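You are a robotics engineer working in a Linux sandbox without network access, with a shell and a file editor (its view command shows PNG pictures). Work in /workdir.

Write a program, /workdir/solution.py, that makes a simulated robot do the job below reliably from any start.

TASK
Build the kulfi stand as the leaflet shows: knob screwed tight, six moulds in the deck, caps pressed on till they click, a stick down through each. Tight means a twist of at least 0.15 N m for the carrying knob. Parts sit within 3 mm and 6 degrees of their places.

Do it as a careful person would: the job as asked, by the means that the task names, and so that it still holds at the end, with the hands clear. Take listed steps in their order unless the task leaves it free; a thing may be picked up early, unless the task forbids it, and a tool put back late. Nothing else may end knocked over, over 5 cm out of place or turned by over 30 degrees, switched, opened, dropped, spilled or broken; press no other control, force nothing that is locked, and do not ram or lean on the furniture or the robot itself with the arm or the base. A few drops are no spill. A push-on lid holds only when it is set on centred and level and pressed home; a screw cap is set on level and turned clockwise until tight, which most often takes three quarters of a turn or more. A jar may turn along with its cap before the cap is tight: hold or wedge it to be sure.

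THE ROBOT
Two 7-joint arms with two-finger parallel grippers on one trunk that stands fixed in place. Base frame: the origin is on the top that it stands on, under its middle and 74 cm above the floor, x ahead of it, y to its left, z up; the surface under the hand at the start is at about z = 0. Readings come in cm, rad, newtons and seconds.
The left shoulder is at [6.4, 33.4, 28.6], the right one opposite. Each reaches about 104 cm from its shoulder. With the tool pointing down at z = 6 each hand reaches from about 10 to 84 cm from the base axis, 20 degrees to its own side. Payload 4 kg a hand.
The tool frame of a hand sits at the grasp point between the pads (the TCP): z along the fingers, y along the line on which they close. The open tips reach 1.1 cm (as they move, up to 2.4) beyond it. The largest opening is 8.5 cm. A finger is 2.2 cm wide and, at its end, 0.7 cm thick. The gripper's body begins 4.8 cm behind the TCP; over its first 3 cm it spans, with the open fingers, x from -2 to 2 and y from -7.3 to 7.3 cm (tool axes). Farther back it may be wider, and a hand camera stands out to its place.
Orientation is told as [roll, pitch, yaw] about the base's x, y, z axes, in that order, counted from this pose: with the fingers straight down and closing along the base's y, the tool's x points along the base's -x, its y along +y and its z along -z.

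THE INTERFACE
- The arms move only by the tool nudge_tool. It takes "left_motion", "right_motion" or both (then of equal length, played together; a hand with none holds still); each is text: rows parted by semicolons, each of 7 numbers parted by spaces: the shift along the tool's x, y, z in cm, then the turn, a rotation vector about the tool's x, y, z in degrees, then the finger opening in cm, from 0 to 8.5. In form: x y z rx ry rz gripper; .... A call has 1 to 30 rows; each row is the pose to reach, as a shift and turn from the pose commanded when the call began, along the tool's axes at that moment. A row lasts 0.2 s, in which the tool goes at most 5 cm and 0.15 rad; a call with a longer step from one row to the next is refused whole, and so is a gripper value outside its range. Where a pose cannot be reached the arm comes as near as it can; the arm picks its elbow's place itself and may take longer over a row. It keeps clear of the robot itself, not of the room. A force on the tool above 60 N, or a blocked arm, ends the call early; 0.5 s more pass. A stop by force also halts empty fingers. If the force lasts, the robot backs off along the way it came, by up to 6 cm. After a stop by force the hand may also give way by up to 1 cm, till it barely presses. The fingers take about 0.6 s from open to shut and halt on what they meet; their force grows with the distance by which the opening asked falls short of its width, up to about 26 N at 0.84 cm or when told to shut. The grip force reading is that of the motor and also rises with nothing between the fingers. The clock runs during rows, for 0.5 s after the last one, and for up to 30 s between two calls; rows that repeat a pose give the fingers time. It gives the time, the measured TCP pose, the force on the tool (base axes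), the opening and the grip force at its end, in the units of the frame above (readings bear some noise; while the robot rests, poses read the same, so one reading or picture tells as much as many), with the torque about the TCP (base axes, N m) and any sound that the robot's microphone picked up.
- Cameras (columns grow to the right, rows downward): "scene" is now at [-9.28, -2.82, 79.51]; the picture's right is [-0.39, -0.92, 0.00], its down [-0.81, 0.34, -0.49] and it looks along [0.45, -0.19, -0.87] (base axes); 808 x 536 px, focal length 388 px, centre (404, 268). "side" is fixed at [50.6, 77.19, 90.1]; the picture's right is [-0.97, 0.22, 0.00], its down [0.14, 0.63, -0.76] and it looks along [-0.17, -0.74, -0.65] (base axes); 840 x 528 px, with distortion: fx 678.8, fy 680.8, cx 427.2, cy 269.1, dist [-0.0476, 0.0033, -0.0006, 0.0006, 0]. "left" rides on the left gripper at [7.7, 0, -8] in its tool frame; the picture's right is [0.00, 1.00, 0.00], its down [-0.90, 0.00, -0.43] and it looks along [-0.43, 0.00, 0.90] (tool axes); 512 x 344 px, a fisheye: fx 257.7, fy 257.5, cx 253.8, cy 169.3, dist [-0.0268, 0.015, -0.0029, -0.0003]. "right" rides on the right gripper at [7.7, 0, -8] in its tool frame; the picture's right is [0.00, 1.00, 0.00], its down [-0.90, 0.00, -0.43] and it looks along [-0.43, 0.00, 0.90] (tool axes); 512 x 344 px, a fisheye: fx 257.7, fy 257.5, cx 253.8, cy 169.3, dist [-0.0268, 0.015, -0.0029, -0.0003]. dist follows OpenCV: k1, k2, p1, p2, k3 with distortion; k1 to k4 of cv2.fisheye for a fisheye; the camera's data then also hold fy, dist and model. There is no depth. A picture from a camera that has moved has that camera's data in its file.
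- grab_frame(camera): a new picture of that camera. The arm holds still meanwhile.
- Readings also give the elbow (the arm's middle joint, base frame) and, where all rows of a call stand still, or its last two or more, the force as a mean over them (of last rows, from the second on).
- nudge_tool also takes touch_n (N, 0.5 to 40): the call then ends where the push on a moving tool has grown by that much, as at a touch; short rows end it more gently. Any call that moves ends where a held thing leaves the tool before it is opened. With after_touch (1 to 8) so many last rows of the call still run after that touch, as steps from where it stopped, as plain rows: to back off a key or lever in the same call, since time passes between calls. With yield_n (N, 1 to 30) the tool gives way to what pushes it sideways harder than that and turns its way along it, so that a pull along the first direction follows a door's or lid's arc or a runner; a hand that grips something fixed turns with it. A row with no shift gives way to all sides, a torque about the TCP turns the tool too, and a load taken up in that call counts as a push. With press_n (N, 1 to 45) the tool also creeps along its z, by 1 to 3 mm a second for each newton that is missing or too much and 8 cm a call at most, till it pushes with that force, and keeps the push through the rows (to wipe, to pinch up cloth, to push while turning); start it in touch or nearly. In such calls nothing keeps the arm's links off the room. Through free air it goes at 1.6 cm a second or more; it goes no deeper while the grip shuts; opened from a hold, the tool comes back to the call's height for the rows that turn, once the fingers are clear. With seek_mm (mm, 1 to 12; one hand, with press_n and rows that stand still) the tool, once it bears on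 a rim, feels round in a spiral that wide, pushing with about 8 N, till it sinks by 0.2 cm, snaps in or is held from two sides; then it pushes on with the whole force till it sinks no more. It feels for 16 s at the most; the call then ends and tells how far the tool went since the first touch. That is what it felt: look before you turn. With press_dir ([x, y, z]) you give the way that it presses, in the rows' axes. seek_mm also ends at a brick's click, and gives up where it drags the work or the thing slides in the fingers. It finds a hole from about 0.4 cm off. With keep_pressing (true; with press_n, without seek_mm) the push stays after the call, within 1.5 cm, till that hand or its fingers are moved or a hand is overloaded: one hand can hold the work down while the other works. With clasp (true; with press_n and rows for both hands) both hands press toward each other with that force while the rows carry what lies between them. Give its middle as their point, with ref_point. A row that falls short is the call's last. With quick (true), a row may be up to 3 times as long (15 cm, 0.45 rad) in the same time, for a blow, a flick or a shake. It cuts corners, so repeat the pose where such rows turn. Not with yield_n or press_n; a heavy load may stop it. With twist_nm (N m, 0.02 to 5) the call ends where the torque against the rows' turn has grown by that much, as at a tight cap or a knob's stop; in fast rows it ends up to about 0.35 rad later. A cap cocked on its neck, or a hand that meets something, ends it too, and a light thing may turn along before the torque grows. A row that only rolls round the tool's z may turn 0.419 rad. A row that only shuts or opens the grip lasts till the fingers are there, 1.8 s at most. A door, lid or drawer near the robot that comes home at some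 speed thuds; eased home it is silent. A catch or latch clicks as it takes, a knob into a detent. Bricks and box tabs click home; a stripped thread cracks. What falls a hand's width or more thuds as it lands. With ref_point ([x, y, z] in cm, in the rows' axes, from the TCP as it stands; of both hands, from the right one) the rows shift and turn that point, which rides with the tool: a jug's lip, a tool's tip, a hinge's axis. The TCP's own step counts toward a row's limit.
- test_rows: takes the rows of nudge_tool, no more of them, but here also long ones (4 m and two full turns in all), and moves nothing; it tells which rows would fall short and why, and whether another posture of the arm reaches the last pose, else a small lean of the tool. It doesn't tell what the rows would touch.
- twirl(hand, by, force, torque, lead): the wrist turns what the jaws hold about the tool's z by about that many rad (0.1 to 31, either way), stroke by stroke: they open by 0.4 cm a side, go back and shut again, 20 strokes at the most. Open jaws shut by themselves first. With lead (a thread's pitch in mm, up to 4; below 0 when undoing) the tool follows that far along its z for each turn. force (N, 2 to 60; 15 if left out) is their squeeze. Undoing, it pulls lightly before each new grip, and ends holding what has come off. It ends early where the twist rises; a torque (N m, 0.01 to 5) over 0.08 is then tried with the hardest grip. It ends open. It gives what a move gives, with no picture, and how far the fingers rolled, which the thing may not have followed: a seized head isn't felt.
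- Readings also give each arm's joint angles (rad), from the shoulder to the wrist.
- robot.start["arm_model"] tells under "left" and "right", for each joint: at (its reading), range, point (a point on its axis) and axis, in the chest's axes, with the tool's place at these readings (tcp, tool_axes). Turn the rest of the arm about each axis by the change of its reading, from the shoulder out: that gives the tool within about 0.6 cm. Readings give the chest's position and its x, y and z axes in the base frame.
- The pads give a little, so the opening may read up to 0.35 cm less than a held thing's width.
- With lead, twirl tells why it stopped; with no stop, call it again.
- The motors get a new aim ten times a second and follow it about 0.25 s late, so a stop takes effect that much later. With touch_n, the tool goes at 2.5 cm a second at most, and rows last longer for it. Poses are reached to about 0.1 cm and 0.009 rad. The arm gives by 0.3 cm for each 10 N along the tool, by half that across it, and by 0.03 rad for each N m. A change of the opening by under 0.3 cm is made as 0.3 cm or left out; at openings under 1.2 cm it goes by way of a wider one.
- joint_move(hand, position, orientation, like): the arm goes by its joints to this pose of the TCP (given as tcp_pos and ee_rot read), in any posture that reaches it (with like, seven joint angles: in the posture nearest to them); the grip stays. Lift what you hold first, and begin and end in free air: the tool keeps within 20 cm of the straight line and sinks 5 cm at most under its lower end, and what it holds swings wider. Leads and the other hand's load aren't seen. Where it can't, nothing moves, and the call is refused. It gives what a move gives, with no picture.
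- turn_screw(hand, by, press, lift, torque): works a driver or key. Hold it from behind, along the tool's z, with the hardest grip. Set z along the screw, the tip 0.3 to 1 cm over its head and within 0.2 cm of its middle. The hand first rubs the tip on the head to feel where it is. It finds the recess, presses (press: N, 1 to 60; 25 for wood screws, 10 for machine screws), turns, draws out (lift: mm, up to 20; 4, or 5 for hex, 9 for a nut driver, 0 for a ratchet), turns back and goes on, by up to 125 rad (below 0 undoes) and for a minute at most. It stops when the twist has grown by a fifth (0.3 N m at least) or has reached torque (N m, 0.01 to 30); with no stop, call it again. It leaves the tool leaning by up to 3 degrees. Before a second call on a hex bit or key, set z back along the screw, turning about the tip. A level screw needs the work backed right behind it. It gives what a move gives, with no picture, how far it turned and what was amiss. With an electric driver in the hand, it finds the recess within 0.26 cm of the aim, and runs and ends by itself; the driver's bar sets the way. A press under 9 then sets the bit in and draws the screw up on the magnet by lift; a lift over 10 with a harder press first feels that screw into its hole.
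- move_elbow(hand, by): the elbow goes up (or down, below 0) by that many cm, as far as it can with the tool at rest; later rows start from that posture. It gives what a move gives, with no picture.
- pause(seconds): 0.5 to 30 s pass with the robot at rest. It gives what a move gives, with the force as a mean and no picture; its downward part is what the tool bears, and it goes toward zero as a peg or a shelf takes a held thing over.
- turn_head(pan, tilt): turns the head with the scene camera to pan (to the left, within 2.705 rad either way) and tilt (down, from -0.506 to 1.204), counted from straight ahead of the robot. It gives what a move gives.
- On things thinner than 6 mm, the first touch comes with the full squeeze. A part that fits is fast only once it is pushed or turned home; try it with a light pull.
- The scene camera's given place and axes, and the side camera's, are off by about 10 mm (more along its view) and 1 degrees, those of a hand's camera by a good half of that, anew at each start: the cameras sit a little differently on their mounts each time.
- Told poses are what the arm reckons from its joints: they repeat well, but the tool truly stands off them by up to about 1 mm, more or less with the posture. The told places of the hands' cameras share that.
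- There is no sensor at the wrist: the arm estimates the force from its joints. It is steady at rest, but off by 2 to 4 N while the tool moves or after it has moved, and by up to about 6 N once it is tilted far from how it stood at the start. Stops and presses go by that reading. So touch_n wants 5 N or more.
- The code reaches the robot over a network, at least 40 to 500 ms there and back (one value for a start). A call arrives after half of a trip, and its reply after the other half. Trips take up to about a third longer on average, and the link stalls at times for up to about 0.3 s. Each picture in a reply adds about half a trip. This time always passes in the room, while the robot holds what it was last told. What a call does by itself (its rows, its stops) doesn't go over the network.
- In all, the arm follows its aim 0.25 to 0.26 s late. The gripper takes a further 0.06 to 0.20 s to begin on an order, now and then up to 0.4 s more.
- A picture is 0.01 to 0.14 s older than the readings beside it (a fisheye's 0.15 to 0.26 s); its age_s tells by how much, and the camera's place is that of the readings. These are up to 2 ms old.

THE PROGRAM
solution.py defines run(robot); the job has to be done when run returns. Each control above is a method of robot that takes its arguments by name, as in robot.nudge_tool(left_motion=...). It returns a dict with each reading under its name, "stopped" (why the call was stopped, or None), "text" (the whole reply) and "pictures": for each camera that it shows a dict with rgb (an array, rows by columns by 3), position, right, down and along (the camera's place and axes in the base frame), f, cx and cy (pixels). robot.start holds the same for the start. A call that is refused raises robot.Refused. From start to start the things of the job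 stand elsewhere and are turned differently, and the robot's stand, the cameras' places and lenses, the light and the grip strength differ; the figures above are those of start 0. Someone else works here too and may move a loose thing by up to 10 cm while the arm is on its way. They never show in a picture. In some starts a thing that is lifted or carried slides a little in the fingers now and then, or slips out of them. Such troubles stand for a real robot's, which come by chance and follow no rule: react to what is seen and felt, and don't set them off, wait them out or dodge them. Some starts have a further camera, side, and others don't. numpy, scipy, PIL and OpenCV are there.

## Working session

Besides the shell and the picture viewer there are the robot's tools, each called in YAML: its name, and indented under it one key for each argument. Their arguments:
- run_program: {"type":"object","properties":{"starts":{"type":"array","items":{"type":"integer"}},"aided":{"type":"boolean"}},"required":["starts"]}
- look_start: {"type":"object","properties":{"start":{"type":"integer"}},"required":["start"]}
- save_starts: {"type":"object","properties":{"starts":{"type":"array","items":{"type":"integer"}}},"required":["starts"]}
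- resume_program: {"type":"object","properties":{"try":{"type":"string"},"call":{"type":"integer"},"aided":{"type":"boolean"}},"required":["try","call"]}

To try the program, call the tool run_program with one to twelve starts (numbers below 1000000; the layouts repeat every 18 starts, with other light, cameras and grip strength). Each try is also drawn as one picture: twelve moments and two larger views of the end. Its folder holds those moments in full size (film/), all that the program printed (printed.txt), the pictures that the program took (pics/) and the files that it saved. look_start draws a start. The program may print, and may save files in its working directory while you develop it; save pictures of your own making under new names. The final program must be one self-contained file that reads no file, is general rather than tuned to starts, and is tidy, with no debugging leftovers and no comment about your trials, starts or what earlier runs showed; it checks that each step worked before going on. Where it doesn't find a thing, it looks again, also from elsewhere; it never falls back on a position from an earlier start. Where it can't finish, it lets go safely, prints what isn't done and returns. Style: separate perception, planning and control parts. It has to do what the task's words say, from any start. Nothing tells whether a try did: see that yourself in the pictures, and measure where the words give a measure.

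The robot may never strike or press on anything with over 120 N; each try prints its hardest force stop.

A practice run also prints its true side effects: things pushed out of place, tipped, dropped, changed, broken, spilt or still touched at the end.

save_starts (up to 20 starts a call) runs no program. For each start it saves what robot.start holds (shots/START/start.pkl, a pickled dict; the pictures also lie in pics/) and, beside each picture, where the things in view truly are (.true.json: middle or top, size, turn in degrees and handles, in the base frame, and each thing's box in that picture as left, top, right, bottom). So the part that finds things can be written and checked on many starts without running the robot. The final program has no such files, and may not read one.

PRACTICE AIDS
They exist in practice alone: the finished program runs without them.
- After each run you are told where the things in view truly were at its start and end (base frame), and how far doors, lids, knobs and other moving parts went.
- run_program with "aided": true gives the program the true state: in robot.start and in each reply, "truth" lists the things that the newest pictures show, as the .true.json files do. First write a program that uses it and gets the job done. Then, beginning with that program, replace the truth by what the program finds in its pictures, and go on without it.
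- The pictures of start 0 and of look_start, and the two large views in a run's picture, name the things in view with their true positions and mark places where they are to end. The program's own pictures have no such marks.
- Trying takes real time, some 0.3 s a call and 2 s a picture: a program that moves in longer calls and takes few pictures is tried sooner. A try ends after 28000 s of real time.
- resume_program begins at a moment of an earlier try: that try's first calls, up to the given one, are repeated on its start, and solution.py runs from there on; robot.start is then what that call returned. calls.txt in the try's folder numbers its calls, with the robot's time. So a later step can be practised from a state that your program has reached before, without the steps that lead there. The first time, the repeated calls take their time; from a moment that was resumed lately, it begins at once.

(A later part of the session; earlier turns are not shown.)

```bash
cd /workdir; cat src/g_job.py
```

```text
# ======================================================================================
# The job
# ======================================================================================

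def search_pattern(step):
    """Offsets at which to try a fit: the middle, then two rings round it."""
    inner, outer = unit(np.array([0, 3, 1, 4, 2, 5]) * np.pi / 3), unit(np.arange(12) * np.pi / 6)
    return np.vstack([np.zeros((1, 2)), step * inner, 2 * step * outer])


class Job:
    ATTEMPTS = 8
    SEARCH_STEP = {DECK: 0.13, KNOB: 0.13, MOULD: 0.4, CAP: 0.12, STICK: 0.35}
    STROKE, PITCH = 4.4, 0.125

    def __init__(self, robot):
        self.arms = {hand: Arm(robot, hand) for hand in HANDS}
        self.arm = self.arms["right"]
        self.acquainted = set()
        self.scene = Scene()
        self.planner = Planner(self.scene)
        self.rescuer = Rescuer(self.planner)
        self.lost = None

    # ---- the steps of the leaflet

    def undone(self):
        """The kinds of parts that are still to be fitted, in the leaflet's order."""
        return [kind for kind in (DECK, KNOB, MOULD, CAP, STICK) if len(self.scene.built(kind)) < kind.count]

    def next_step(self):
        if not self.scene.things:
            return self.begin
        if self.lost:
            return self.search
        steps = {DECK: self.fit_deck, KNOB: self.fit_knob, MOULD: self.fit_mould, CAP: self.fit_cap, STICK: self.fit_stick}
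        return next((steps[kind] for kind in self.undone()), None)

    def begin(self):
        for hand in ("left", "right"):
            self.arms[hand].opening = 8.5
            self.arms[hand].straighten()
        self.scene.groups += self.survey()

    def fit_deck(self):
        base = self.stand()
        if not self.arm.load:
            self.take_over(self.plan(DECK, base.xy).grasp.hand, base.xy)
            self.inspect(base)
        if self.fetch(DECK, base.xy):
            self.insert(base, lambda: base.xy)
            deck = self.let_go(base.xy, None)
            deck.riders.append(base)
            base.built = True
            self.inspect(deck)

    def fit_knob(self):
        deck = self.stand()
        if self.fetch(KNOB, deck.xy):
            self.insert(deck, lambda: deck.xy)
            self.screw()
            self.let_go(deck.xy, deck)
            self.arm.lift_elbow()
            self.inspect(deck)

    def fit_mould(self):
        deck = self.stand()
        if self.fetch(MOULD, deck.free_holes()[0]):
            self.insert(deck, lambda: deck.free_holes()[0])
            self.check(self.let_go(deck.free_holes()[0], deck))

    def fit_cap(self):
        mould = self.easiest_site(MOULD)
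        if self.fetch(CAP, mould.xy):
            self.insert(mould, lambda: mould.xy)
            if not any(self.arm.press(force) for force in (24, 30, 36)):
                raise Trouble("the cap didn't click")
            self.let_go(self.arm.foot[:2], mould)

    def fit_stick(self):
        cap = self.easiest_site(CAP)
        if self.fetch(STICK, cap.xy):
            self.insert(cap, lambda: cap.xy)
            self.check(self.let_go(cap.xy, cap))

    def stand(self):
        return (self.scene.built(DECK) or self.scene.loose(BASE))[0]

    def easiest_site(self, kind):
        """A fitted part that still lacks its next one. The farthest go first, so that the last is easy to get at."""
        return max((t for t in self.scene.built(kind) if not t.riders), key=lambda t: round(t.xy[0]))

    # ---- getting about

    def way_to(self, pose):
        """The poses that lead to a pose, or None. A twisted or cornered arm first comes out into the open."""
        arm = self.arm

        def way(goal):
            return self.planner.way(arm.hand, arm.aim, goal, arm.balls())

        if not arm.is_twisted():
            poses = way(pose)
            if poses or way(station(arm.hand, *PARK[arm.hand])):
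                return poses
        arm.straighten()
        return way(pose)

    def travel(self, pose):
        way = self.way_to(pose)
        if way is None:
            raise Trouble(f"there is no free way for the {self.arm.hand} hand")
        self.arm.follow(way)

    def approach(self, choice, height=12.0):
        """Goes to some height over the pose of a choice. If the arm can't, the planner won't choose it again."""
        self.arm.lift_elbow()
        way = self.way_to(choice.pose.raised(height))
        self.planner.refused.append(choice)
        if way is None or not self.arm.can_follow(way + [choice.pose]):
            return False
        self.arm.follow(way)
        self.planner.refused.pop()
        self.arm.lift_elbow()
        return True

    def park(self):
        self.travel(station(self.arm.hand, *PARK[self.arm.hand]))

    def change_to(self, hand):
        if hand != self.arm.hand:
            self.park()
            self.arm = self.arms[hand]

    def take_over(self, hand, xy):
        """Makes a hand the one at work. The first time, its camera is calibrated over xy."""
        self.change_to(hand)
        if hand not in self.acquainted:
            self.arm.opening = 8.5
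            spots = ((27, 1.0), (19, 2.1), (19, 0.0), (19, -2.1), (27, -1.0))
            self.scene.refine(list(self.views_from(self.planner.lookouts(hand, xy, spots))))
            self.acquainted.add(hand)

    # ---- looking

    def views_from(self, poses):
        """Takes pictures, one by one, from those of some poses to which there is a free way."""
        for way in filter(None, map(self.way_to, poses)):
            self.arm.follow(way)
            yield self.arm.look()

    def survey(self):
        """Looks over the whole table; if a part is missing, from further places, and for fallen parts."""
        views = []
        for tour in SURVEYS:
            for hand, stations in tour:
                self.change_to(hand)
                self.arm.opening = 8.5
                if views == [] and self.scene.things:
                    self.park()
                for place in stations:
                    self.arm.follow(arc(hand, self.arm.aim, station(hand, *place)))
                    views.append(self.arm.look())
            sightings = self.scene.chart(views)
            if not self.scene.missing():
                return sightings
        for kind in self.scene.missing():
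            places = [self.stand().xy] if self.scene.built(DECK) else []
            while kind in self.scene.missing():
                fallen = self.scene.track(kind, views)
                if not (fallen and self.seek(kind, fallen.middle[:2]) or places and self.seek(kind, places.pop())):
                    raise Hopeless(f"a {kind.name} can't be found")
        return sightings

    def search(self):
        """Looks for a lost part where it was last, then round the stand, then on the whole table."""
        kind, places = self.lost.kind, [self.lost.middle[:2]]
        if distance(places[0], self.stand().xy) > 6.0:
            places.append(self.stand().xy)
        found = any(self.seek(kind, xy) for xy in places)
        self.lost = None
        if not found:
            self.survey()

    def seek(self, kind, xy):
        """Looks from all sides for a missing part near xy, however it lies. Tells whether it has been found."""
        for _ in range(3):
            trips = {hand: self.planner.round_trip(hand, xy) for hand in HANDS}
            self.take_over(max(HANDS, key=lambda hand: len(trips[hand]) + 1.5 * (hand == self.arm.hand)), xy)
            self.arm.opening = 8.5
            views = list(self.views_from(trips[self.arm.hand]))
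            if self.scene.recognise(kind, views):
                return True
            fallen = self.scene.track(kind, views, xy, 28.0)
            if fallen is None:
                break
            if distance(fallen.middle, xy) < 7.0:
                self.scene.add(fallen)
                return True
            xy = fallen.middle[:2]
        return False

    def measure(self, thing, views):
        """Takes a thing's place from the first of some views that shows it. Tells whether one has."""
        for view in views:
            self.scene.refresh(view)
            if self.scene.confirm(thing, view) or self.scene.find_again(thing, view):
                return True
        return False

    def inspect(self, thing):
        """Looks at a thing from above, and from other sides if it isn't found."""
        twist = np.clip(to_polar(self.arm.hand, self.arm.aim)[3], -1.0, 1.0)
        poses = self.planner.lookouts(self.arm.hand, thing.xy, ((19, twist), (27, 0.0), (29, 1.6), (29, -1.6)))
        if self.measure(thing, self.views_from(poses)):
            return
        if thing.built or self.arm.load:
            raise Trouble(f"the {thing.kind.name} can't be seen")
        if thing.kind.grip:
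            self.lose(thing, "isn't where it was")
        self.survey()
        raise Trouble(f"the {thing.kind.name} wasn't where it had been")

    def check(self, thing):
        """Makes sure that a part that has just been let go sits in its place."""
        others = self.planner.lookouts(self.arm.hand, thing.xy, ((23, 0.0), (25, 1.6), (25, -1.6)))
        views = chain([self.arm.look()], self.views_from(others))
        if not any(self.scene.confirm(thing, view) for view in views):
            self.lose(thing, "isn't in its place")

    def lose(self, thing, how):
        self.scene.remove(thing)
        raise Lost(thing, how)

    # ---- fetching

    def plan(self, kind, site):
        """A fallen part comes first if it can be gripped, and last if it has to be pushed clear."""
        if not self.scene.loose(kind):
            self.survey()
            raise Trouble(f"a {kind.name} was missing")
        fallen = [thing for thing in self.scene.loose(kind) if thing.astray]
        upright = [thing for thing in self.scene.loose(kind) if not thing.astray]
        plans = chain((self.rescuer.plan(thing, site) for thing in fallen),
                      (self.planner.transfer(things, site, self.arm.hand) for things in [upright] if things),
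                      (self.rescuer.push(thing) for thing in fallen + upright if kind in (KNOB, CAP) or thing.astray))
        for plan in filter(None, plans):
            return plan
        raise Hopeless(f"no hand can get at a {kind.name}")

    def fetch(self, kind, site):
        """Picks a part of a kind up. Tells whether it is now in a grip in which it can go to the site."""
        if self.arm.load:
            return True
        plan = self.plan(kind, site)
        if isinstance(plan, Push):
            self.push(plan)
            return False
        self.take_over(plan.grasp.hand, plan.thing.xy if plan.stopover else site)
        pick = self.pick_fallen if plan.thing.astray else self.pick
        if pick(plan.thing, plan.grasp) and plan.stopover and not self.set_down(plan.stopover, steady=not plan.thing.astray):
            self.put_aside()
        return bool(self.arm.load)

    def pick(self, thing, grasp):
        """Tells whether an upright thing is in the hand; if it has moved, the grasp has to be planned anew."""
        arm, planned_at = self.arm, thing.xy
        guide = self.scene.loose(BLOCK)[0] if thing.kind is STICK else thing
        arm.opening = grasp.grip.opening
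        if not self.approach(grasp):
            return False
        for height in (4.0, 2.5):
            if not self.measure(guide, [arm.look()]):
                self.inspect(guide)
                return False
            if distance(planned_at, thing.xy) > 0.6:
                return False
            pose = grasp.pose.shifted([*(thing.xy - planned_at), 0.0])
            arm.go(pose.raised(height))
        arm.lower(arm.pose.pos[2] - pose.pos[2])
        if arm.pose.pos[2] > pose.pos[2] + 0.4 or not arm.seize(thing, grasp.grip.width):
            self.let_be(thing, grasp)
        self.scene.remove(thing)
        arm.rise(6.5 if thing.kind is STICK else 3.0)
        return True

    def pick_fallen(self, thing, grasp):
        """Tells whether a fallen thing is in the hand, clear of whatever it lay under."""
        arm, pose, width = self.arm, grasp.pose, grasp.grip.width
        arm.opening = grasp.grip.opening
        if not self.approach(grasp):
            return False
        arm.go(pose.raised(5.0))
        arm.lower(arm.pose.pos[2] - pose.pos[2] + 0.15)
        if arm.pose.pos[2] > pose.pos[2] + 0.7 or not arm.seize(grasp.grip.part(pose), width, 0.3 + 0.1 * width):
            self.rescuer.failed.append(grasp)
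            self.let_be(thing, grasp)
        self.scene.remove(thing)
        if grasp.clear:
            arm.rise(0.3)
            arm.slide(grasp.clear.pos - pose.pos - 0.3 * UP)
        arm.rise(3.0)
        return True

    def let_be(self, thing, grasp):
        self.arm.set_fingers(grasp.grip.opening)
        self.arm.rise(6.0)
        self.lose(thing, "couldn't be gripped")

    def push(self, plan):
        """Feels for the top of a part, or for the table behind it, and shifts it; it will then be looked for."""
        self.take_over(plan.start.hand, plan.thing.xy)
        arm, start = self.arm, plan.start.pose
        arm.set_fingers(0.0)
        if not self.approach(plan.start):
            return
        self.planner.refused.append(plan.start)
        arm.go(start.raised(5.0))
        met = arm.lower(arm.pose.pos[2] - start.pos[2] + (1.4 if plan.drag else 0.4))
        if arm.pose.pos[2] < start.pos[2] + 0.4:
            if not plan.drag:
                arm.rise(0.2)
                arm.slide(plan.shift)
                arm.slide(-0.5 * normed(plan.shift))
            elif met:
                arm.play([arm.aim] * 4 + arm.aim.line_to(arm.aim.shifted(plan.shift), 0.45), press_n=10.0)
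        self.scene.remove(plan.thing)
        self.lost = replace(plan.thing, xy=plan.thing.xy + 0.5 * plan.shift[:2])
        arm.rise(8.0)

    def set_down(self, down, steady):
        """Tells whether the held part has been put on the table. Unless it is sure to stand there, it will be looked for."""
        arm = self.arm
        if not self.approach(down, 3.0):
            return False
        arm.lower(arm.pose.pos[2] - down.pose.pos[2] + 0.3)
        thing = arm.release()
        if steady:
            self.scene.add(Thing(thing.kind, thing.xy, thing.yaw))
        else:
            self.lost = thing
        arm.rise(6.0)
        return True

    def put_aside(self):
        """Stands the held part on the table, or else lays it there, to be gripped anew."""
        arm, site = self.arm, self.stand().xy
        arm.rise(4.0)
        thing, grasp = arm.carried(), Choice(0.0, arm.hand, arm.aim, arm.load)
        standings = self.planner.stopovers(thing, grasp, site) if thing.kind is not STICK else ()
        for down in chain(islice(standings, 4), islice(self.rescuer.layings(thing, grasp, site), 4)):
            if self.set_down(down, steady=False):
                return

    # ---- fitting

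    def insert(self, guide, site):
        """Brings the held part to a site, which goes with the guide, and lowers it in till it stands."""
        arm, kind = self.arm, self.arm.load.kind
        self.sight(guide, site)
        deep = kind in (MOULD, STICK)
        inside = HOME[kind] + 2.5 if deep else HOME[kind] + 1.5 if kind is DECK else ENTRY[kind] - 0.25
        step, hover = self.SEARCH_STEP[kind], ENTRY[kind] + (2.5 if deep else 0.7)
        for offset in search_pattern(step)[:deep if arm.slid else None]:
            arm.go(arm.aim.shifted(at_height(site() + offset, hover) - arm.foot))
            arm.centre(site() + offset, step / 2)
            met = arm.lower(arm.foot[2] - HOME[kind] + 0.6)
            if met and HOME[kind] + 1.5 < arm.foot[2] < ENTRY[kind] - 1.0:
                met = arm.lower(arm.foot[2] - HOME[kind] + 0.6, 8.0)
            if not met:
                arm.rise(hover - arm.foot[2])
                break
            if arm.foot[2] < inside:
                return
            hover = max(arm.foot[2], ENTRY[kind]) + 0.7
            arm.rise(hover - arm.foot[2])
        why = "has slid in the fingers" if arm.slid else "didn't go in"
        self.put_aside()
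        raise Trouble(f"the {kind.name} {why}")

    def sight(self, guide, site):
        """Measures the guide, looking past the held part, and ends high over the site."""
        arm, kind = self.arm, self.arm.load.kind
        twist = self.STROKE / 2 if kind is KNOB else 0.0 if kind is DECK else to_polar(arm.hand, arm.aim)[3]
        for _ in range(3):
            planned_at = site()
            choice = self.planner.hold(arm.hand, arm.load, planned_at, HOME[kind], None, twist, kind in (KNOB, DECK))
            if choice is None:
                self.put_aside()
                raise Trouble(f"the {arm.hand} hand can't reach the stand")
            tallest = max(t.foot + t.kind.height for t in self.scene.things if t.built or t.kind is BASE)
            above = choice.pose.raised(tallest + 2.7 - HOME[kind])
            aside = [0.0, 19.0 * -INWARD[arm.hand], -5.0] if kind is DECK else [-5.0, 0.0, 0.0]
            if abs(above.lean) > 0.3 or not self.measure(guide, self.views_from([above.shifted(above.axes @ aside)])):
                self.inspect(guide)
            if distance(planned_at, site()) < 1.0:
                self.travel(above.shifted([*(site() - planned_at), 0.0]))
                if arm.slid:
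                    arm.look()
                return
        raise Trouble("the stand doesn't keep its place")

    def screw(self):
        """Turns the knob clockwise, stroke by stroke, till the twist has stopped two strokes running."""
        arm, turned_in, stops = self.arm, 0.0, 0
        while turned_in < 60.0:
            start = arm.aim
            step = 0.2 if turned_in < 30.0 else 0.15
            angle = arm.roll(self.STROKE, self.STROKE * self.PITCH / (2 * np.pi), step, twist_nm=2 * TIGHT)
            turned_in += angle
            stops = stops + 1 if angle < (0.6 if stops else self.STROKE) else int(angle < self.STROKE)
            if stops == 2:
                return
            knob = arm.release()
            arm.roll(-angle, 0.0, 0.2)
            arm.go(start.at(z=arm.pose.pos[2]))
            if not arm.seize(knob, KNOB.width):
                raise Lost(knob, "has come off")
        raise Trouble("the knob doesn't get tight")

    def let_go(self, xy, onto):
        held = self.arm.release()
        thing = self.scene.add(Thing(held.kind, np.array(xy), held.yaw, HOME[held.kind], built=True), onto)
        self.arm.rise(6.0)
        return thing

    # ---- the whole

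    def work(self):
        """Takes step after step, and after a setback tries again from where things then are."""
        setbacks = idle = 0
        while step := self.next_step():
            fitted = sum(thing.built for thing in self.scene.things)
            try:
                step()
            except Trouble as trouble:
                print(f"Setback: {trouble}.")
                self.lost = trouble.thing if isinstance(trouble, Lost) else self.lost
                setbacks += 1
                self.back_off()
            idle += 1
            if sum(thing.built for thing in self.scene.things) > fitted:
                setbacks = idle = 0
            if setbacks > self.ATTEMPTS or idle > 5 * self.ATTEMPTS:
                raise Hopeless("the same step fails again and again")

    def back_off(self):
        try:
            self.arm.rise(float(np.clip(36.0 - self.arm.pose.pos[2], 0.5, 5.0)))
        except Lost as lost:
            self.lost = lost.thing

    def withdraw(self):
        """Puts down what is still held and takes the hand away from the work."""
        arm = self.arm
        with suppress(Trouble):
            if arm.load:
                self.put_aside()
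        with suppress(Trouble):
            if arm.load:
                arm.lower(arm.carried().hull()[:, 2].min() + 0.5)
                arm.release()
        try:
            self.park()
        except Trouble:
            with suppress(Trouble):
                arm.rise(max(32.0 - arm.pose.pos[2], 0.5))

    def run(self):
        try:
            self.work()
            print("The kulfi stand is built.")
        except (Hopeless, Trouble) as reason:
            lacking = (f"{kind.count - len(self.scene.built(kind))} x {kind.name}" for kind in self.undone())
            print(f"Stopped: {reason}. Not fitted: {', '.join(lacking)}.")
        self.withdraw()


def run(robot):
    Job(robot).run()
```

```bash
cd /workdir; cat src/d_scene.py; cat src/c_stray.py
```

```text
@dataclass(eq=False)
class Thing:
    """A part where it is thought to be. Its riders go along when it moves."""
    kind: Kind
    xy: np.ndarray
    yaw: float = 0.0
    foot: float = 0.0
    built: bool = False
    merit: float = 0.0
    riders: list = field(default_factory=list)
    axis: np.ndarray = field(default_factory=UP.copy)
    astray: bool = False

    def point(self, height):
        """The point of its axis at a height over its foot."""
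        return at_height(self.xy, self.foot) + np.multiply.outer(height, self.axis)

    @property
    def top(self):
        """The middle of the outline's upper edge."""
        return self.point(self.kind.high)

    @property
    def middle(self):
        return self.point(self.kind.length / 2)

    @property
    def tilt(self):
        return float(np.arccos(np.clip(self.axis[2], -1, 1)))

    def holes(self):
        """The places on it that take a further part."""
        if self.kind is BLOCK:
            return self.xy + turned(BLOCK_HOLES, self.yaw)
        return self.xy + hole_offsets(self.yaw) if self.kind is DECK else self.xy[None]

    def free_holes(self):
        return [xy for xy in self.holes() if all(distance(xy, rider.xy) > 2.0 for rider in self.riders)]

    def move(self, xy, turn=0.0):
        for rider in self.riders:
            rider.move(xy + turned(rider.xy - self.xy, turn))
        self.xy, self.yaw = xy, self.yaw + turn

    def take(self, sightings):
        """Moves to where some sightings agree that it is."""
        weight = np.array([s.error for s in sightings]) ** -2
        period = np.pi if self.kind is BLOCK else np.pi / 3
        turn = np.average([wrap(s.yaw - self.yaw, period) for s in sightings], weights=weight)
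        self.move(np.average([s.xy for s in sightings], axis=0, weights=weight),
                  turn if self.kind in (BLOCK, DECK) else 0.0)

    def seen_in(self, view, slack=0.4):
        """The sighting of this thing about where it is thought to be, or None."""
        turns = np.linspace(-0.32, 0.32, 9) if self.kind is DECK else [0.0]
        fits = [fit_outline(view, self.kind, self.xy, self.foot, self.yaw + turn, slack) for turn in turns]
        fits = [fit for fit in fits if fit and fit.good and distance(fit.xy, self.xy) < 1.5 * slack]
        return max(fits, key=lambda fit: fit.support, default=None)

    def gone_from(self, view):
        """Whether the view shows bare table where this thing should be."""
        spots = self.xy + 0.6 * self.kind.radius * unit(np.arange(12) * np.pi / 6)
        colours, valid = view.sample(at_height(spots, self.top[2])[None])
        return (is_table(colours) & valid).mean() > 0.4

    def drums(self):
        """Rows of x, y, radius and top of upright drums that together fill a round thing."""
        if self.tilt > 0.15:
            heights = np.linspace(0, self.kind.height, int(self.kind.height) + 1)
            radii = self.kind.radius_at(heights)
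            x, y, z = self.point(heights).T
            return np.column_stack([x, y, np.maximum(radii, 0.6), z + radii * np.hypot(*self.axis[:2])])
        return np.array([(*self.xy, radius, self.foot + top) for radius, top in self.kind.tiers])

    def gap_to(self, xy):
        """How far places of the table are from its outline; below 0 inside it."""
        if self.kind is BLOCK:
            beyond = abs(turned(xy - self.xy, -self.yaw)) - BLOCK_HALF
            return np.linalg.norm(np.maximum(beyond, 0), axis=-1) + np.minimum(beyond.max(axis=-1), 0)
        drums = self.drums()
        return (np.linalg.norm(np.asarray(xy)[..., None, :] - drums[:, :2], axis=-1) - drums[:, 2]).min(axis=-1)

    def hull(self):
        """Points round the thing."""
        if self.kind is BLOCK:
            corners = self.xy + turned(BLOCK_HALF * list(product((-1, 1), repeat=2)), self.yaw)
            return np.vstack([at_height(corners, z) for z in (0.0, BLOCK.height)])
        ring = unit(np.arange(16) * np.pi / 8) @ np.linalg.svd([self.axis])[2][1:]
        drums = [(self.kind.radius_at(z), z) for z in np.linspace(0, self.kind.length, int(self.kind.length / 2) + 2)]
        return np.vstack([self.point(z) + radius * ring for radius, z in drums + list(self.kind.tiers[1:])])


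def stray(kind, middle, axis):
    """A part that has fallen. Ends that are nearly down on the table are taken to lie on it."""
    heights = np.array([0.0, kind.length])
    ends = middle + np.outer(heights - kind.length / 2, axis)
    if kind is CAP:
        ends[:, 2] -= min(ends[0, 2], 0.0)
    else:
        resting = kind.radius_at(heights) * np.hypot(*axis[:2])
        ends[:, 2] = np.where(ends[:, 2] < resting + (0.9 if kind is MOULD else 0.35), resting, ends[:, 2])
    thing = Thing(kind, ends[0, :2], foot=ends[0, 2], axis=normed(ends[1] - ends[0]), astray=True)
    return Thing(kind, middle[:2]) if kind in (CAP, KNOB) and thing.tilt < 0.3 and thing.foot < 0.3 else thing


def grouped(sightings):
    groups = []
    for sighting in sorted(sightings, key=lambda s: s.error):
        near = [g for g in groups if g[0].kind is sighting.kind and distance(g[0].xy, sighting.xy) < 2.0]
        if near:
            near[0].append(sighting)
        else:
            groups.append([sighting])
    return groups


def agreeing(thing, views):
    """The sightings of a thing, if most of the views that should show it do. Sets its merit."""
    fits = [fit_outline(view, thing.kind, thing.xy, thing.foot, thing.yaw, 0.4)
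            for view in views if view.covers(thing.top)]
    fits = [fit for fit in fits if fit and fit.seen > 0.6]
    good = [fit for fit in fits if fit.good and distance(fit.xy, thing.xy) < 3 * fit.error + 0.2]
    thing.merit = sum(fit.support for fit in good) / (len(fits) + 1)
    return good if len(good) >= max(2, 0.4 * len(fits)) else []


class Ground:
    """Where bare table has been seen, on a grid of 1 cm."""

    CORNER, SHAPE = np.array([-15.0, -115.0]), (105, 200)

    def __init__(self):
        self.xy = self.CORNER + np.moveaxis(np.indices(self.SHAPE), 0, -1)
        self.votes, self.looks = np.zeros(self.SHAPE), np.zeros(self.SHAPE)
        self.under_parts = np.zeros(self.SHAPE, bool)
        self.room = np.full(self.SHAPE, -20.0)
        self.far_edge = np.inf

    def add(self, views, things):
        for view in views:
            eye = view.lens.pose.pos
            colours, valid = view.sample(at_height(self.xy, 0.0))
            valid &= np.linalg.norm(self.xy - eye[:2], axis=2) < 1.3 * eye[2]
            self.votes += valid & is_table(colours)
            self.looks += valid
        for thing in things:
            self.under_parts |= thing.gap_to(self.xy) < 1.5
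        bare = (self.votes > 0.2 * self.looks) | self.under_parts
        bare = cv2.medianBlur(bare.astype(np.uint8), 3) > 0
        self.room = np.where(bare, distance_transform_edt(bare) - 0.5, 0.5 - distance_transform_edt(~bare))
        self.far_edge = np.percentile((self.xy[..., 0] * bare).max(axis=0)[bare.any(axis=0)], 90)

    def bare_in(self, view):
        """The part of a picture in which nothing but table and parts should show."""
        mask = np.zeros_like(view.valid)
        for ring in cv2.findContours((self.room > 1.0).astype(np.uint8), cv2.RETR_EXTERNAL, cv2.CHAIN_APPROX_NONE)[0]:
            edge = at_height(self.CORNER + ring[:, 0, ::-1], 0.0)
            cv2.fillPoly(mask, [view.lens.project(edge).astype(np.int32)], 1)
        for x, y, radius, _ in TRUNK:
            view.lens.paint(mask, box_points(((x - radius, y - radius, 0), (x + radius, y + radius, 22)), 5.0))
        return mask

    def room_at(self, xy):
        """The distance to the edge of the bare table; below 0 beyond it."""
        return map_coordinates(self.room, (xy - self.CORNER).T, order=1, mode="nearest")


class Scene:
    """What is known of the table: the parts on it and the bare places."""

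    SOUGHT = (DECK, BASE, BLOCK, MOULD, CAP, KNOB)

    def __init__(self):
        self.things = []
        self.ground = Ground()
        self.groups = []
        self.at_first = [], []   # the views of the first survey and the parts as they stood in them

    def loose(self, kind):
        return [t for t in self.things if t.kind is kind and not t.built]

    def built(self, kind):
        return [t for t in self.things if t.kind is kind and t.built]

    def missing(self):
        return [kind for kind in (*self.SOUGHT, STICK) if len(self.loose(kind) + self.built(kind)) < kind.count]

    def has_room_for(self, kind, xy, instead_of=None):
        """Whether a thing of this kind could stand at xy without being inside another."""
        core = 0.7 * min(kind.radius, 4.0)
        return all(t.gap_to(xy) > core for t in self.things if t is not instead_of and t.kind is not STICK)

    def calibrate(self, views, groups):
        for eye in dict.fromkeys(view.lens.eye for view in views):
            eye.calibrate(self.groups + groups)

    def candidates(self, kind, views, foot=0.0):
        """The upright things of a kind on which some views agree, with their sightings, best first."""
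        found = []
        for group in grouped(s for view in views for s in find(view, kind, view.middle, 32, foot)):
            thing = Thing(kind, group[0].xy, group[0].yaw, foot)
            thing.take(group)
            if sightings := agreeing(thing, views):
                found.append((thing, sightings))
        return sorted(found, key=lambda pair: -pair[0].merit)

    def discover(self, kind, views):
        """Adds the missing things of a kind that stand on the table in some views; returns them with their sightings."""
        kept = []
        for thing, sightings in self.candidates(kind, views):
            if kind in self.missing() and self.has_room_for(kind, thing.xy) and not self.is_foreign(thing):
                self.things.append(thing)
                kept.append((thing, sightings))
        return kept

    def is_foreign(self, thing):
        """Whether a thing stands where earlier surveys saw neither bare table nor a part."""
        return bool(self.at_first[0]) and self.ground.room_at(thing.xy[None])[0] < 0.0

    def chart(self, views):
        """Finds all loose parts anew in the views of a survey."""
        rough = grouped(s for view in views for kind in (MOULD, CAP) for s in find(view, kind, view.middle, 32))
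        self.calibrate(views, rough)
        known = {t.kind: t for t in self.loose(BLOCK) + self.loose(BASE)}
        self.things = [t for t in self.things if t.built or t.kind is STICK and not t.astray]
        kept = [pair for kind in self.SOUGHT for pair in self.discover(kind, views)]
        self.calibrate(views, [sightings for _, sightings in kept])
        for thing, sightings in kept:
            if thing.kind in known:
                self.things[self.things.index(thing)] = thing = known[thing.kind]
            thing.take(sightings)
        if not self.loose(STICK) and not self.built(STICK):
            for block in self.loose(BLOCK):
                for xy in block.free_holes():
                    self.add(Thing(STICK, xy, foot=STICK_FOOT), block)
        self.ground.add(views, self.things)
        if not self.at_first[0] and not self.missing():
            self.at_first = views, [replace(thing) for thing in self.things]
        return [sightings for _, sightings in kept]

    def refine(self, views):
        """Learns a camera's mount, and the places of the parts, from several close views."""
        found = [(t, agreeing(t, views)) for t in self.things if t.kind is not STICK and not t.astray]
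        found = [(thing, sightings) for thing, sightings in found if sightings]
        self.groups += [sightings for _, sightings in found]
        self.calibrate(views, [])
        for thing, sightings in found:
            thing.take(sightings)

    def find_again(self, thing, view):
        """Looks round a thing's place for one like it that isn't known yet, and takes that for it."""
        if thing.built:
            return self.find_stand(view) and (thing.kind is DECK or self.confirm(thing, view))
        found = [s for s in find(view, thing.kind, thing.xy, 13.0, thing.foot)
                 if thing.kind is DECK or self.has_room_for(thing.kind, s.xy, instead_of=thing)]
        if found:
            thing.take([min(found, key=lambda s: distance(s.xy, thing.xy))])
        return bool(found)

    def find_stand(self, view):
        """Follows the stand by the moulds and caps on it, and if they are too few, by its deck."""
        deck = self.built(DECK)[0]
        tops = [t for t in self.built(MOULD) if not t.riders] + self.built(CAP)
        found = [s for kind in (MOULD, CAP) for s in find(view, kind, deck.xy, 18.0, HOME[kind])]

        def matches(move):
            places = move[0] + turned([t.xy - deck.xy for t in tops], move[1])
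            return sum(max(1 - distance(s.xy, xy), 0) for t, xy in zip(tops, places) for s in found if s.kind is t.kind)

        moves = [(s.xy - turned(t.xy - deck.xy, turn), turn)
                 for t, s, turn in product(tops, found, np.linspace(-0.52, 0.52, 27)) if s.kind is t.kind]
        move = max(moves, key=matches, default=None)
        if move and matches(move) > 2.2:
            deck.move(*move)
            return True
        found = find(view, DECK, deck.xy, 13.0, deck.foot)
        if found:
            deck.take(found[:1])
        return bool(found)

    def refresh(self, view):
        """Follows loose parts that have been moved since they were last seen."""
        for thing in self.things:
            if thing.kind is not STICK and not thing.built and not thing.astray and view.covers(thing.top) \
                    and thing.gone_from(view) and not thing.seen_in(view):
                self.find_again(thing, view)

    def confirm(self, thing, view):
        """Whether a view shows a thing about in its place. The place is put right by it."""
        if thing.kind is STICK:
            others = [t for t in self.things if t is not thing]
            return Trail(STICK, [view], others, self.ground).stick_stands(at_height(thing.xy, ENTRY[STICK]))
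        fit = thing.seen_in(view)
        if fit:
            thing.take([fit])
        return bool(fit)

    def recognise(self, kind, views):
        """Looks for a missing part that is upright: on the table, back in the block, or on the stand."""
        if kind is STICK:
            trail = Trail(STICK, views, self.things, self.ground)
            for holder in self.loose(BLOCK) + self.built(CAP):
                for xy in holder.free_holes():
                    if trail.stick_stands(at_height(xy, holder.foot + holder.kind.height)):
                        foot = HOME[STICK] if holder.built else STICK_FOOT
                        return self.add(Thing(STICK, xy, foot=foot, built=holder.built), holder)
        for deck in self.built(DECK) if kind is MOULD else []:
            for xy in deck.free_holes():
                mould = Thing(MOULD, xy, foot=HOME[MOULD], built=True)
                if agreeing(mould, views):
                    return self.add(mould, deck)
        if kind in (DECK, MOULD):
            for thing, _ in self.discover(kind, views):
                return thing
        for shelf in self.built(DECK) + self.loose(BLOCK) if kind in (MOULD, KNOB) else []:
            for thing, _ in self.candidates(kind, views, shelf.top[2]):
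                if shelf.gap_to(thing.xy) < 0.0 and thing.merit > 0.58:
                    return self.add(replace(thing, astray=True))
        return None

    def track(self, kind, views, centre=(0.0, 0.0), reach=np.inf):
        """The fallen part of a kind that some views show within reach of centre, or None."""
        if kind not in Trail.LOOKALIKES:
            return None
        spots = Ground.CORNER + 0.4 * np.indices([int(size / 0.4) for size in Ground.SHAPE]).reshape(2, -1).T
        spots = spots[(self.ground.room_at(spots) > -1.0) & (np.linalg.norm(spots - centre, axis=1) < reach)]
        points = np.vstack([at_height(spots, z) for z in np.arange(0.3, 13.0, 0.4)])
        trail = Trail(kind, views, self.things, self.ground)
        cloud = points[trail.shows(points)]
        fit = trail.follow(cloud[~Trail(kind, *self.at_first, self.ground).shows(cloud)])
        if fit and kind is KNOB:
            knob = Thing(KNOB, trail.settle(fit[1], True)[1][:2])
            fit = trail.settle(fit[1], on_end=agreeing(knob, views) and knob.merit > 0.58)
        return stray(kind, *fit[1:]) if fit and fit[0] > (0.4 if kind is STICK else 0.45) else None

    def add(self, thing, onto=None):
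        self.things.append(thing)
        if onto:
            onto.riders.append(thing)
        return thing

    def remove(self, thing):
        self.things.remove(thing)
        for other in self.things:
            if thing in other.riders:
                other.riders.remove(thing)


def ramp(values, low, high):
    """-1 at low and beyond, 1 at high and beyond."""
    return np.clip(2 * (values - low) / (high - low) - 1, -1, 1)


def likeness(kind, colours):
    """From -1 to 1: how well colours suit a stick, a cap, the knob or a lying mould."""
    warm, red = warmth(colours), np.log((colours[..., 0] + 0.05) / (colours[..., 1] + 0.05))
    if kind is STICK:
        return np.minimum(ramp(warm, 0.42, 0.66), ramp(maximum_filter(red, 3), 0.7, 0.55))
    if kind is CAP:
        return np.minimum(ramp(warm, 0.7, 1.1), ramp(red, 0.45, 0.65))
    if kind is KNOB:
        shade = np.log(colours.mean(axis=-1) + 0.05) - 2.5 * np.clip(warm, 0, 0.3)
        return np.minimum(ramp(shade, -0.6, -0.95), ramp(warm, 0.7, 0.5))
    return np.minimum(ramp(warm, 0.1, 0.28), ramp(warm, 0.8, 0.6))


class Trail:
    """Where some views show the colour of a kind, leaving out what known things account for or may hide."""

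    INSET = {STICK: 0.0, CAP: 0.05, KNOB: 0.05, MOULD: 0.25}   # the flanks of a mould mirror the table
    GREY = (BASE, DECK, KNOB, MOULD)
    LOOKALIKES = {STICK: (STICK, BLOCK), CAP: (CAP, BLOCK), MOULD: GREY, KNOB: GREY}

    def __init__(self, kind, views, known, ground):
        self.kind, self.lenses = kind, [view.lens for view in views]
        self.maps = []
        hulls = sorted(((thing.kind, thing.hull()) for thing in known), key=lambda pair: pair[1][:, 2].max())
        for view in views:
            seen, cover = view.valid.copy(), np.full(view.valid.shape, -np.inf, np.float32)
            for other, hull in hulls:
                view.lens.paint(cover, hull, np.percentile(hull[:, 2], 90) - 0.3, 1)
                if other in self.LOOKALIKES[kind]:
                    view.lens.paint(seen, hull, 0, 3)
            if kind is MOULD:
                seen &= ground.bare_in(view)
            red = view.image[..., 0] + 0.02
            specks = 1 - red / cv2.morphologyEx(red, cv2.MORPH_CLOSE, np.ones((11, 11), np.uint8))
            self.maps.append(np.dstack([likeness(kind, view.image) * seen, cover, specks]))

    def read(self, k, points):
        """What view k shows at some points: the likeness, the height of a known thing, and how dark a speck."""
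        columns, rows = np.moveaxis(self.lenses[k].project(points).round().astype(int), -1, 0)
        height, width, _ = self.maps[k].shape
        return np.moveaxis(self.maps[k][rows.clip(0, height - 1), columns.clip(0, width - 1)], -1, 0)

    def votes(self, k, points):
        """From -1 to 1: whether view k has the colour at some points; 0 where it can't tell."""
        like, cover, _ = self.read(k, points)
        return np.where(points[..., 2] < cover, np.maximum(like, 0), like)

    def shows(self, points):
        """For each point, whether it has the colour in most of the views that show it."""
        balance, open_points = np.zeros(len(points)), np.arange(len(points))
        for k in range(len(self.lenses)):
            votes = self.votes(k, points[open_points])
            balance[open_points] += votes + np.minimum(votes, 0)
            open_points = open_points[balance[open_points] > -3.0]
        return balance > 1.5

    def silhouettes(self, eye, middles, axes):
        """For many poses: points of the outline seen from the eye, their normals, and the length that each stands for."""
        kind, axes = self.kind, axes[:, None]
        sight = normed(middles - eye)[:, None]
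        side = normed(np.cross(axes, sight) + 1e-9)
        ahead, facing = np.cross(sight, side), (axes * sight).sum(axis=2, keepdims=True)
        bulge = np.cross(side, axes) * -np.sign(facing)
        heights = (np.arange(0.5, 1.5 * kind.length) / np.ceil(1.5 * kind.length - 0.5) * kind.length)[:, None]
        points, normals, lengths = [], [], []
        for sign, end in ((-1, 0.0), (1, kind.length)):
            points.append((heights - kind.length / 2) * axes + sign * kind.radius_at(heights) * side)
            normals.append(sign * side + 0 * heights)
            lengths.append(np.sqrt(1.0001 - facing ** 2) * kind.length / len(heights) + 0 * heights)
            count = int(4 * kind.radius_at(end))
            across, out = unit(np.arange(0.5, count) * np.pi / count).T[..., None]
            points.append(sign * kind.length / 2 * axes + kind.radius_at(end) * (across * side + sign * out * bulge))
            tangent = across * abs(facing) * side + sign * out * ahead
            normals.append(normed(tangent))
            lengths.append(np.linalg.norm(tangent, axis=2, keepdims=True) * kind.radius_at(end) * np.pi / count)
        points, normals = middles[:, None] + np.hstack(points), np.hstack(normals)
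        return points - self.INSET[kind] * normals, normals, np.hstack(lengths)[..., 0]

    def score(self, middles, axes):
        """For many poses: near 1 where the colour fills the outline and ends at it.

        A mould more likely lies than stands, and a cap more likely is level than not.
        The ends of a cap or of the knob are told apart by where the dark hole shows.
        """
        total, shown = np.zeros(len(middles)), np.zeros(len(middles))
        for k, lens in enumerate(self.lenses):
            eye = lens.pose.pos
            points, normals, lengths = self.silhouettes(eye, middles, axes)
            shares = lengths / lengths.sum(axis=1, keepdims=True) / 2
            for reach in (0.2, 0.6):
                inside = self.votes(k, points - min(reach, self.kind.radius) * normals)
                outside = self.votes(k, points + reach * normals)
                total += (shares * (2 * inside - outside) / 3).sum(axis=1)
                shown += (shares * (inside != 0)).sum(axis=1)
            if self.kind is MOULD:
                total -= 0.2 * axes[:, 2] ** 2
            facing = (normed(eye - middles) * axes).sum(axis=1)
            if self.kind is CAP:
                total += 0.4 * self.read(k, middles + np.where(facing > 0, 1.4, 0.35)[:, None] * axes)[2]
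                total -= 0.05 * np.hypot(axes[:, 0], axes[:, 1])
            if self.kind is KNOB:
                total += 0.6 * np.clip(-2 * facing, 0, 1) * (self.read(k, middles - 1.35 * axes)[2] - 0.2)
        return total / (0.7 * shown + 0.3 * len(self.lenses))

    def follow(self, cloud):
        """The pose in a cloud of points that suits the views best, as its score, middle and axis; or None."""
        kind, random = self.kind, np.random.default_rng(0)
        if len(cloud) < 8:
            return None
        pairs = cloud[random.integers(len(cloud), size=(2, 60000))]
        spans = np.linalg.norm(pairs[0] - pairs[1], axis=1) / max(kind.length, 2 * kind.radius)
        pairs = pairs[:, np.argsort(np.maximum(abs(spans - 0.65), 0.35), kind="stable")[:1500]]
        middles, axes = pairs.mean(axis=0), normed(pairs[0] - pairs[1] + 1e-6)
        if kind in (CAP, KNOB):
            axes = normed(random.normal(size=axes.shape) * [1, 1, 6])
        for spread in np.geomspace(0.6, 0.03, 24):
            best = np.argsort(-self.score(middles, axes))[:max(int(60 * spread), 8)]
            parents = np.resize(best, 240)
            noise = spread * random.normal(size=(240, 7)) * (np.arange(240) >= len(best))[:, None]
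            middles = middles[parents] + noise[:, :3] + 0.25 * kind.length * noise[:, 3:4] * axes[parents]
            axes = normed(axes[parents] + 2.5 * noise[:, 4:] / max(kind.length, 2 * kind.radius))
            axes[-16:] *= -1
        return self.best_of(middles, axes)

    def best_of(self, middles, axes):
        scores = self.score(middles, axes)
        best = scores.argmax()
        return scores[best], middles[best], axes[best]

    def settle(self, middle, on_end):
        """The best pose near a middle of a squat part that stands on either end, or else lies on its side."""
        axes = np.array([UP, -UP]) if on_end else at_height(unit(np.arange(24) * np.pi / 12), 0.0)
        middles = at_height(middle[:2] + np.array(list(product(np.linspace(-0.5, 0.5, 11), repeat=2))), self.kind.radius)
        return self.best_of(np.repeat(middles, len(axes), axis=0), np.tile(axes, (len(middles), 1)))

    def stick_stands(self, hole):
        """Whether a stick rises from a hole, straight or a little askew."""
        slants = at_height(list(product(np.linspace(-0.06, 0.06, 5), repeat=2)), 1.0)
        points = hole + slants[:, None] * np.linspace(0.1, 0.95, 12)[:, None] * (STICK_TOP - hole[2])
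        votes = np.hstack([self.read(k, points)[0] for k in range(len(self.lenses))])
        return (votes.sum(axis=1) / ((votes != 0).sum(axis=1) + 4)).max() > 0.25
```

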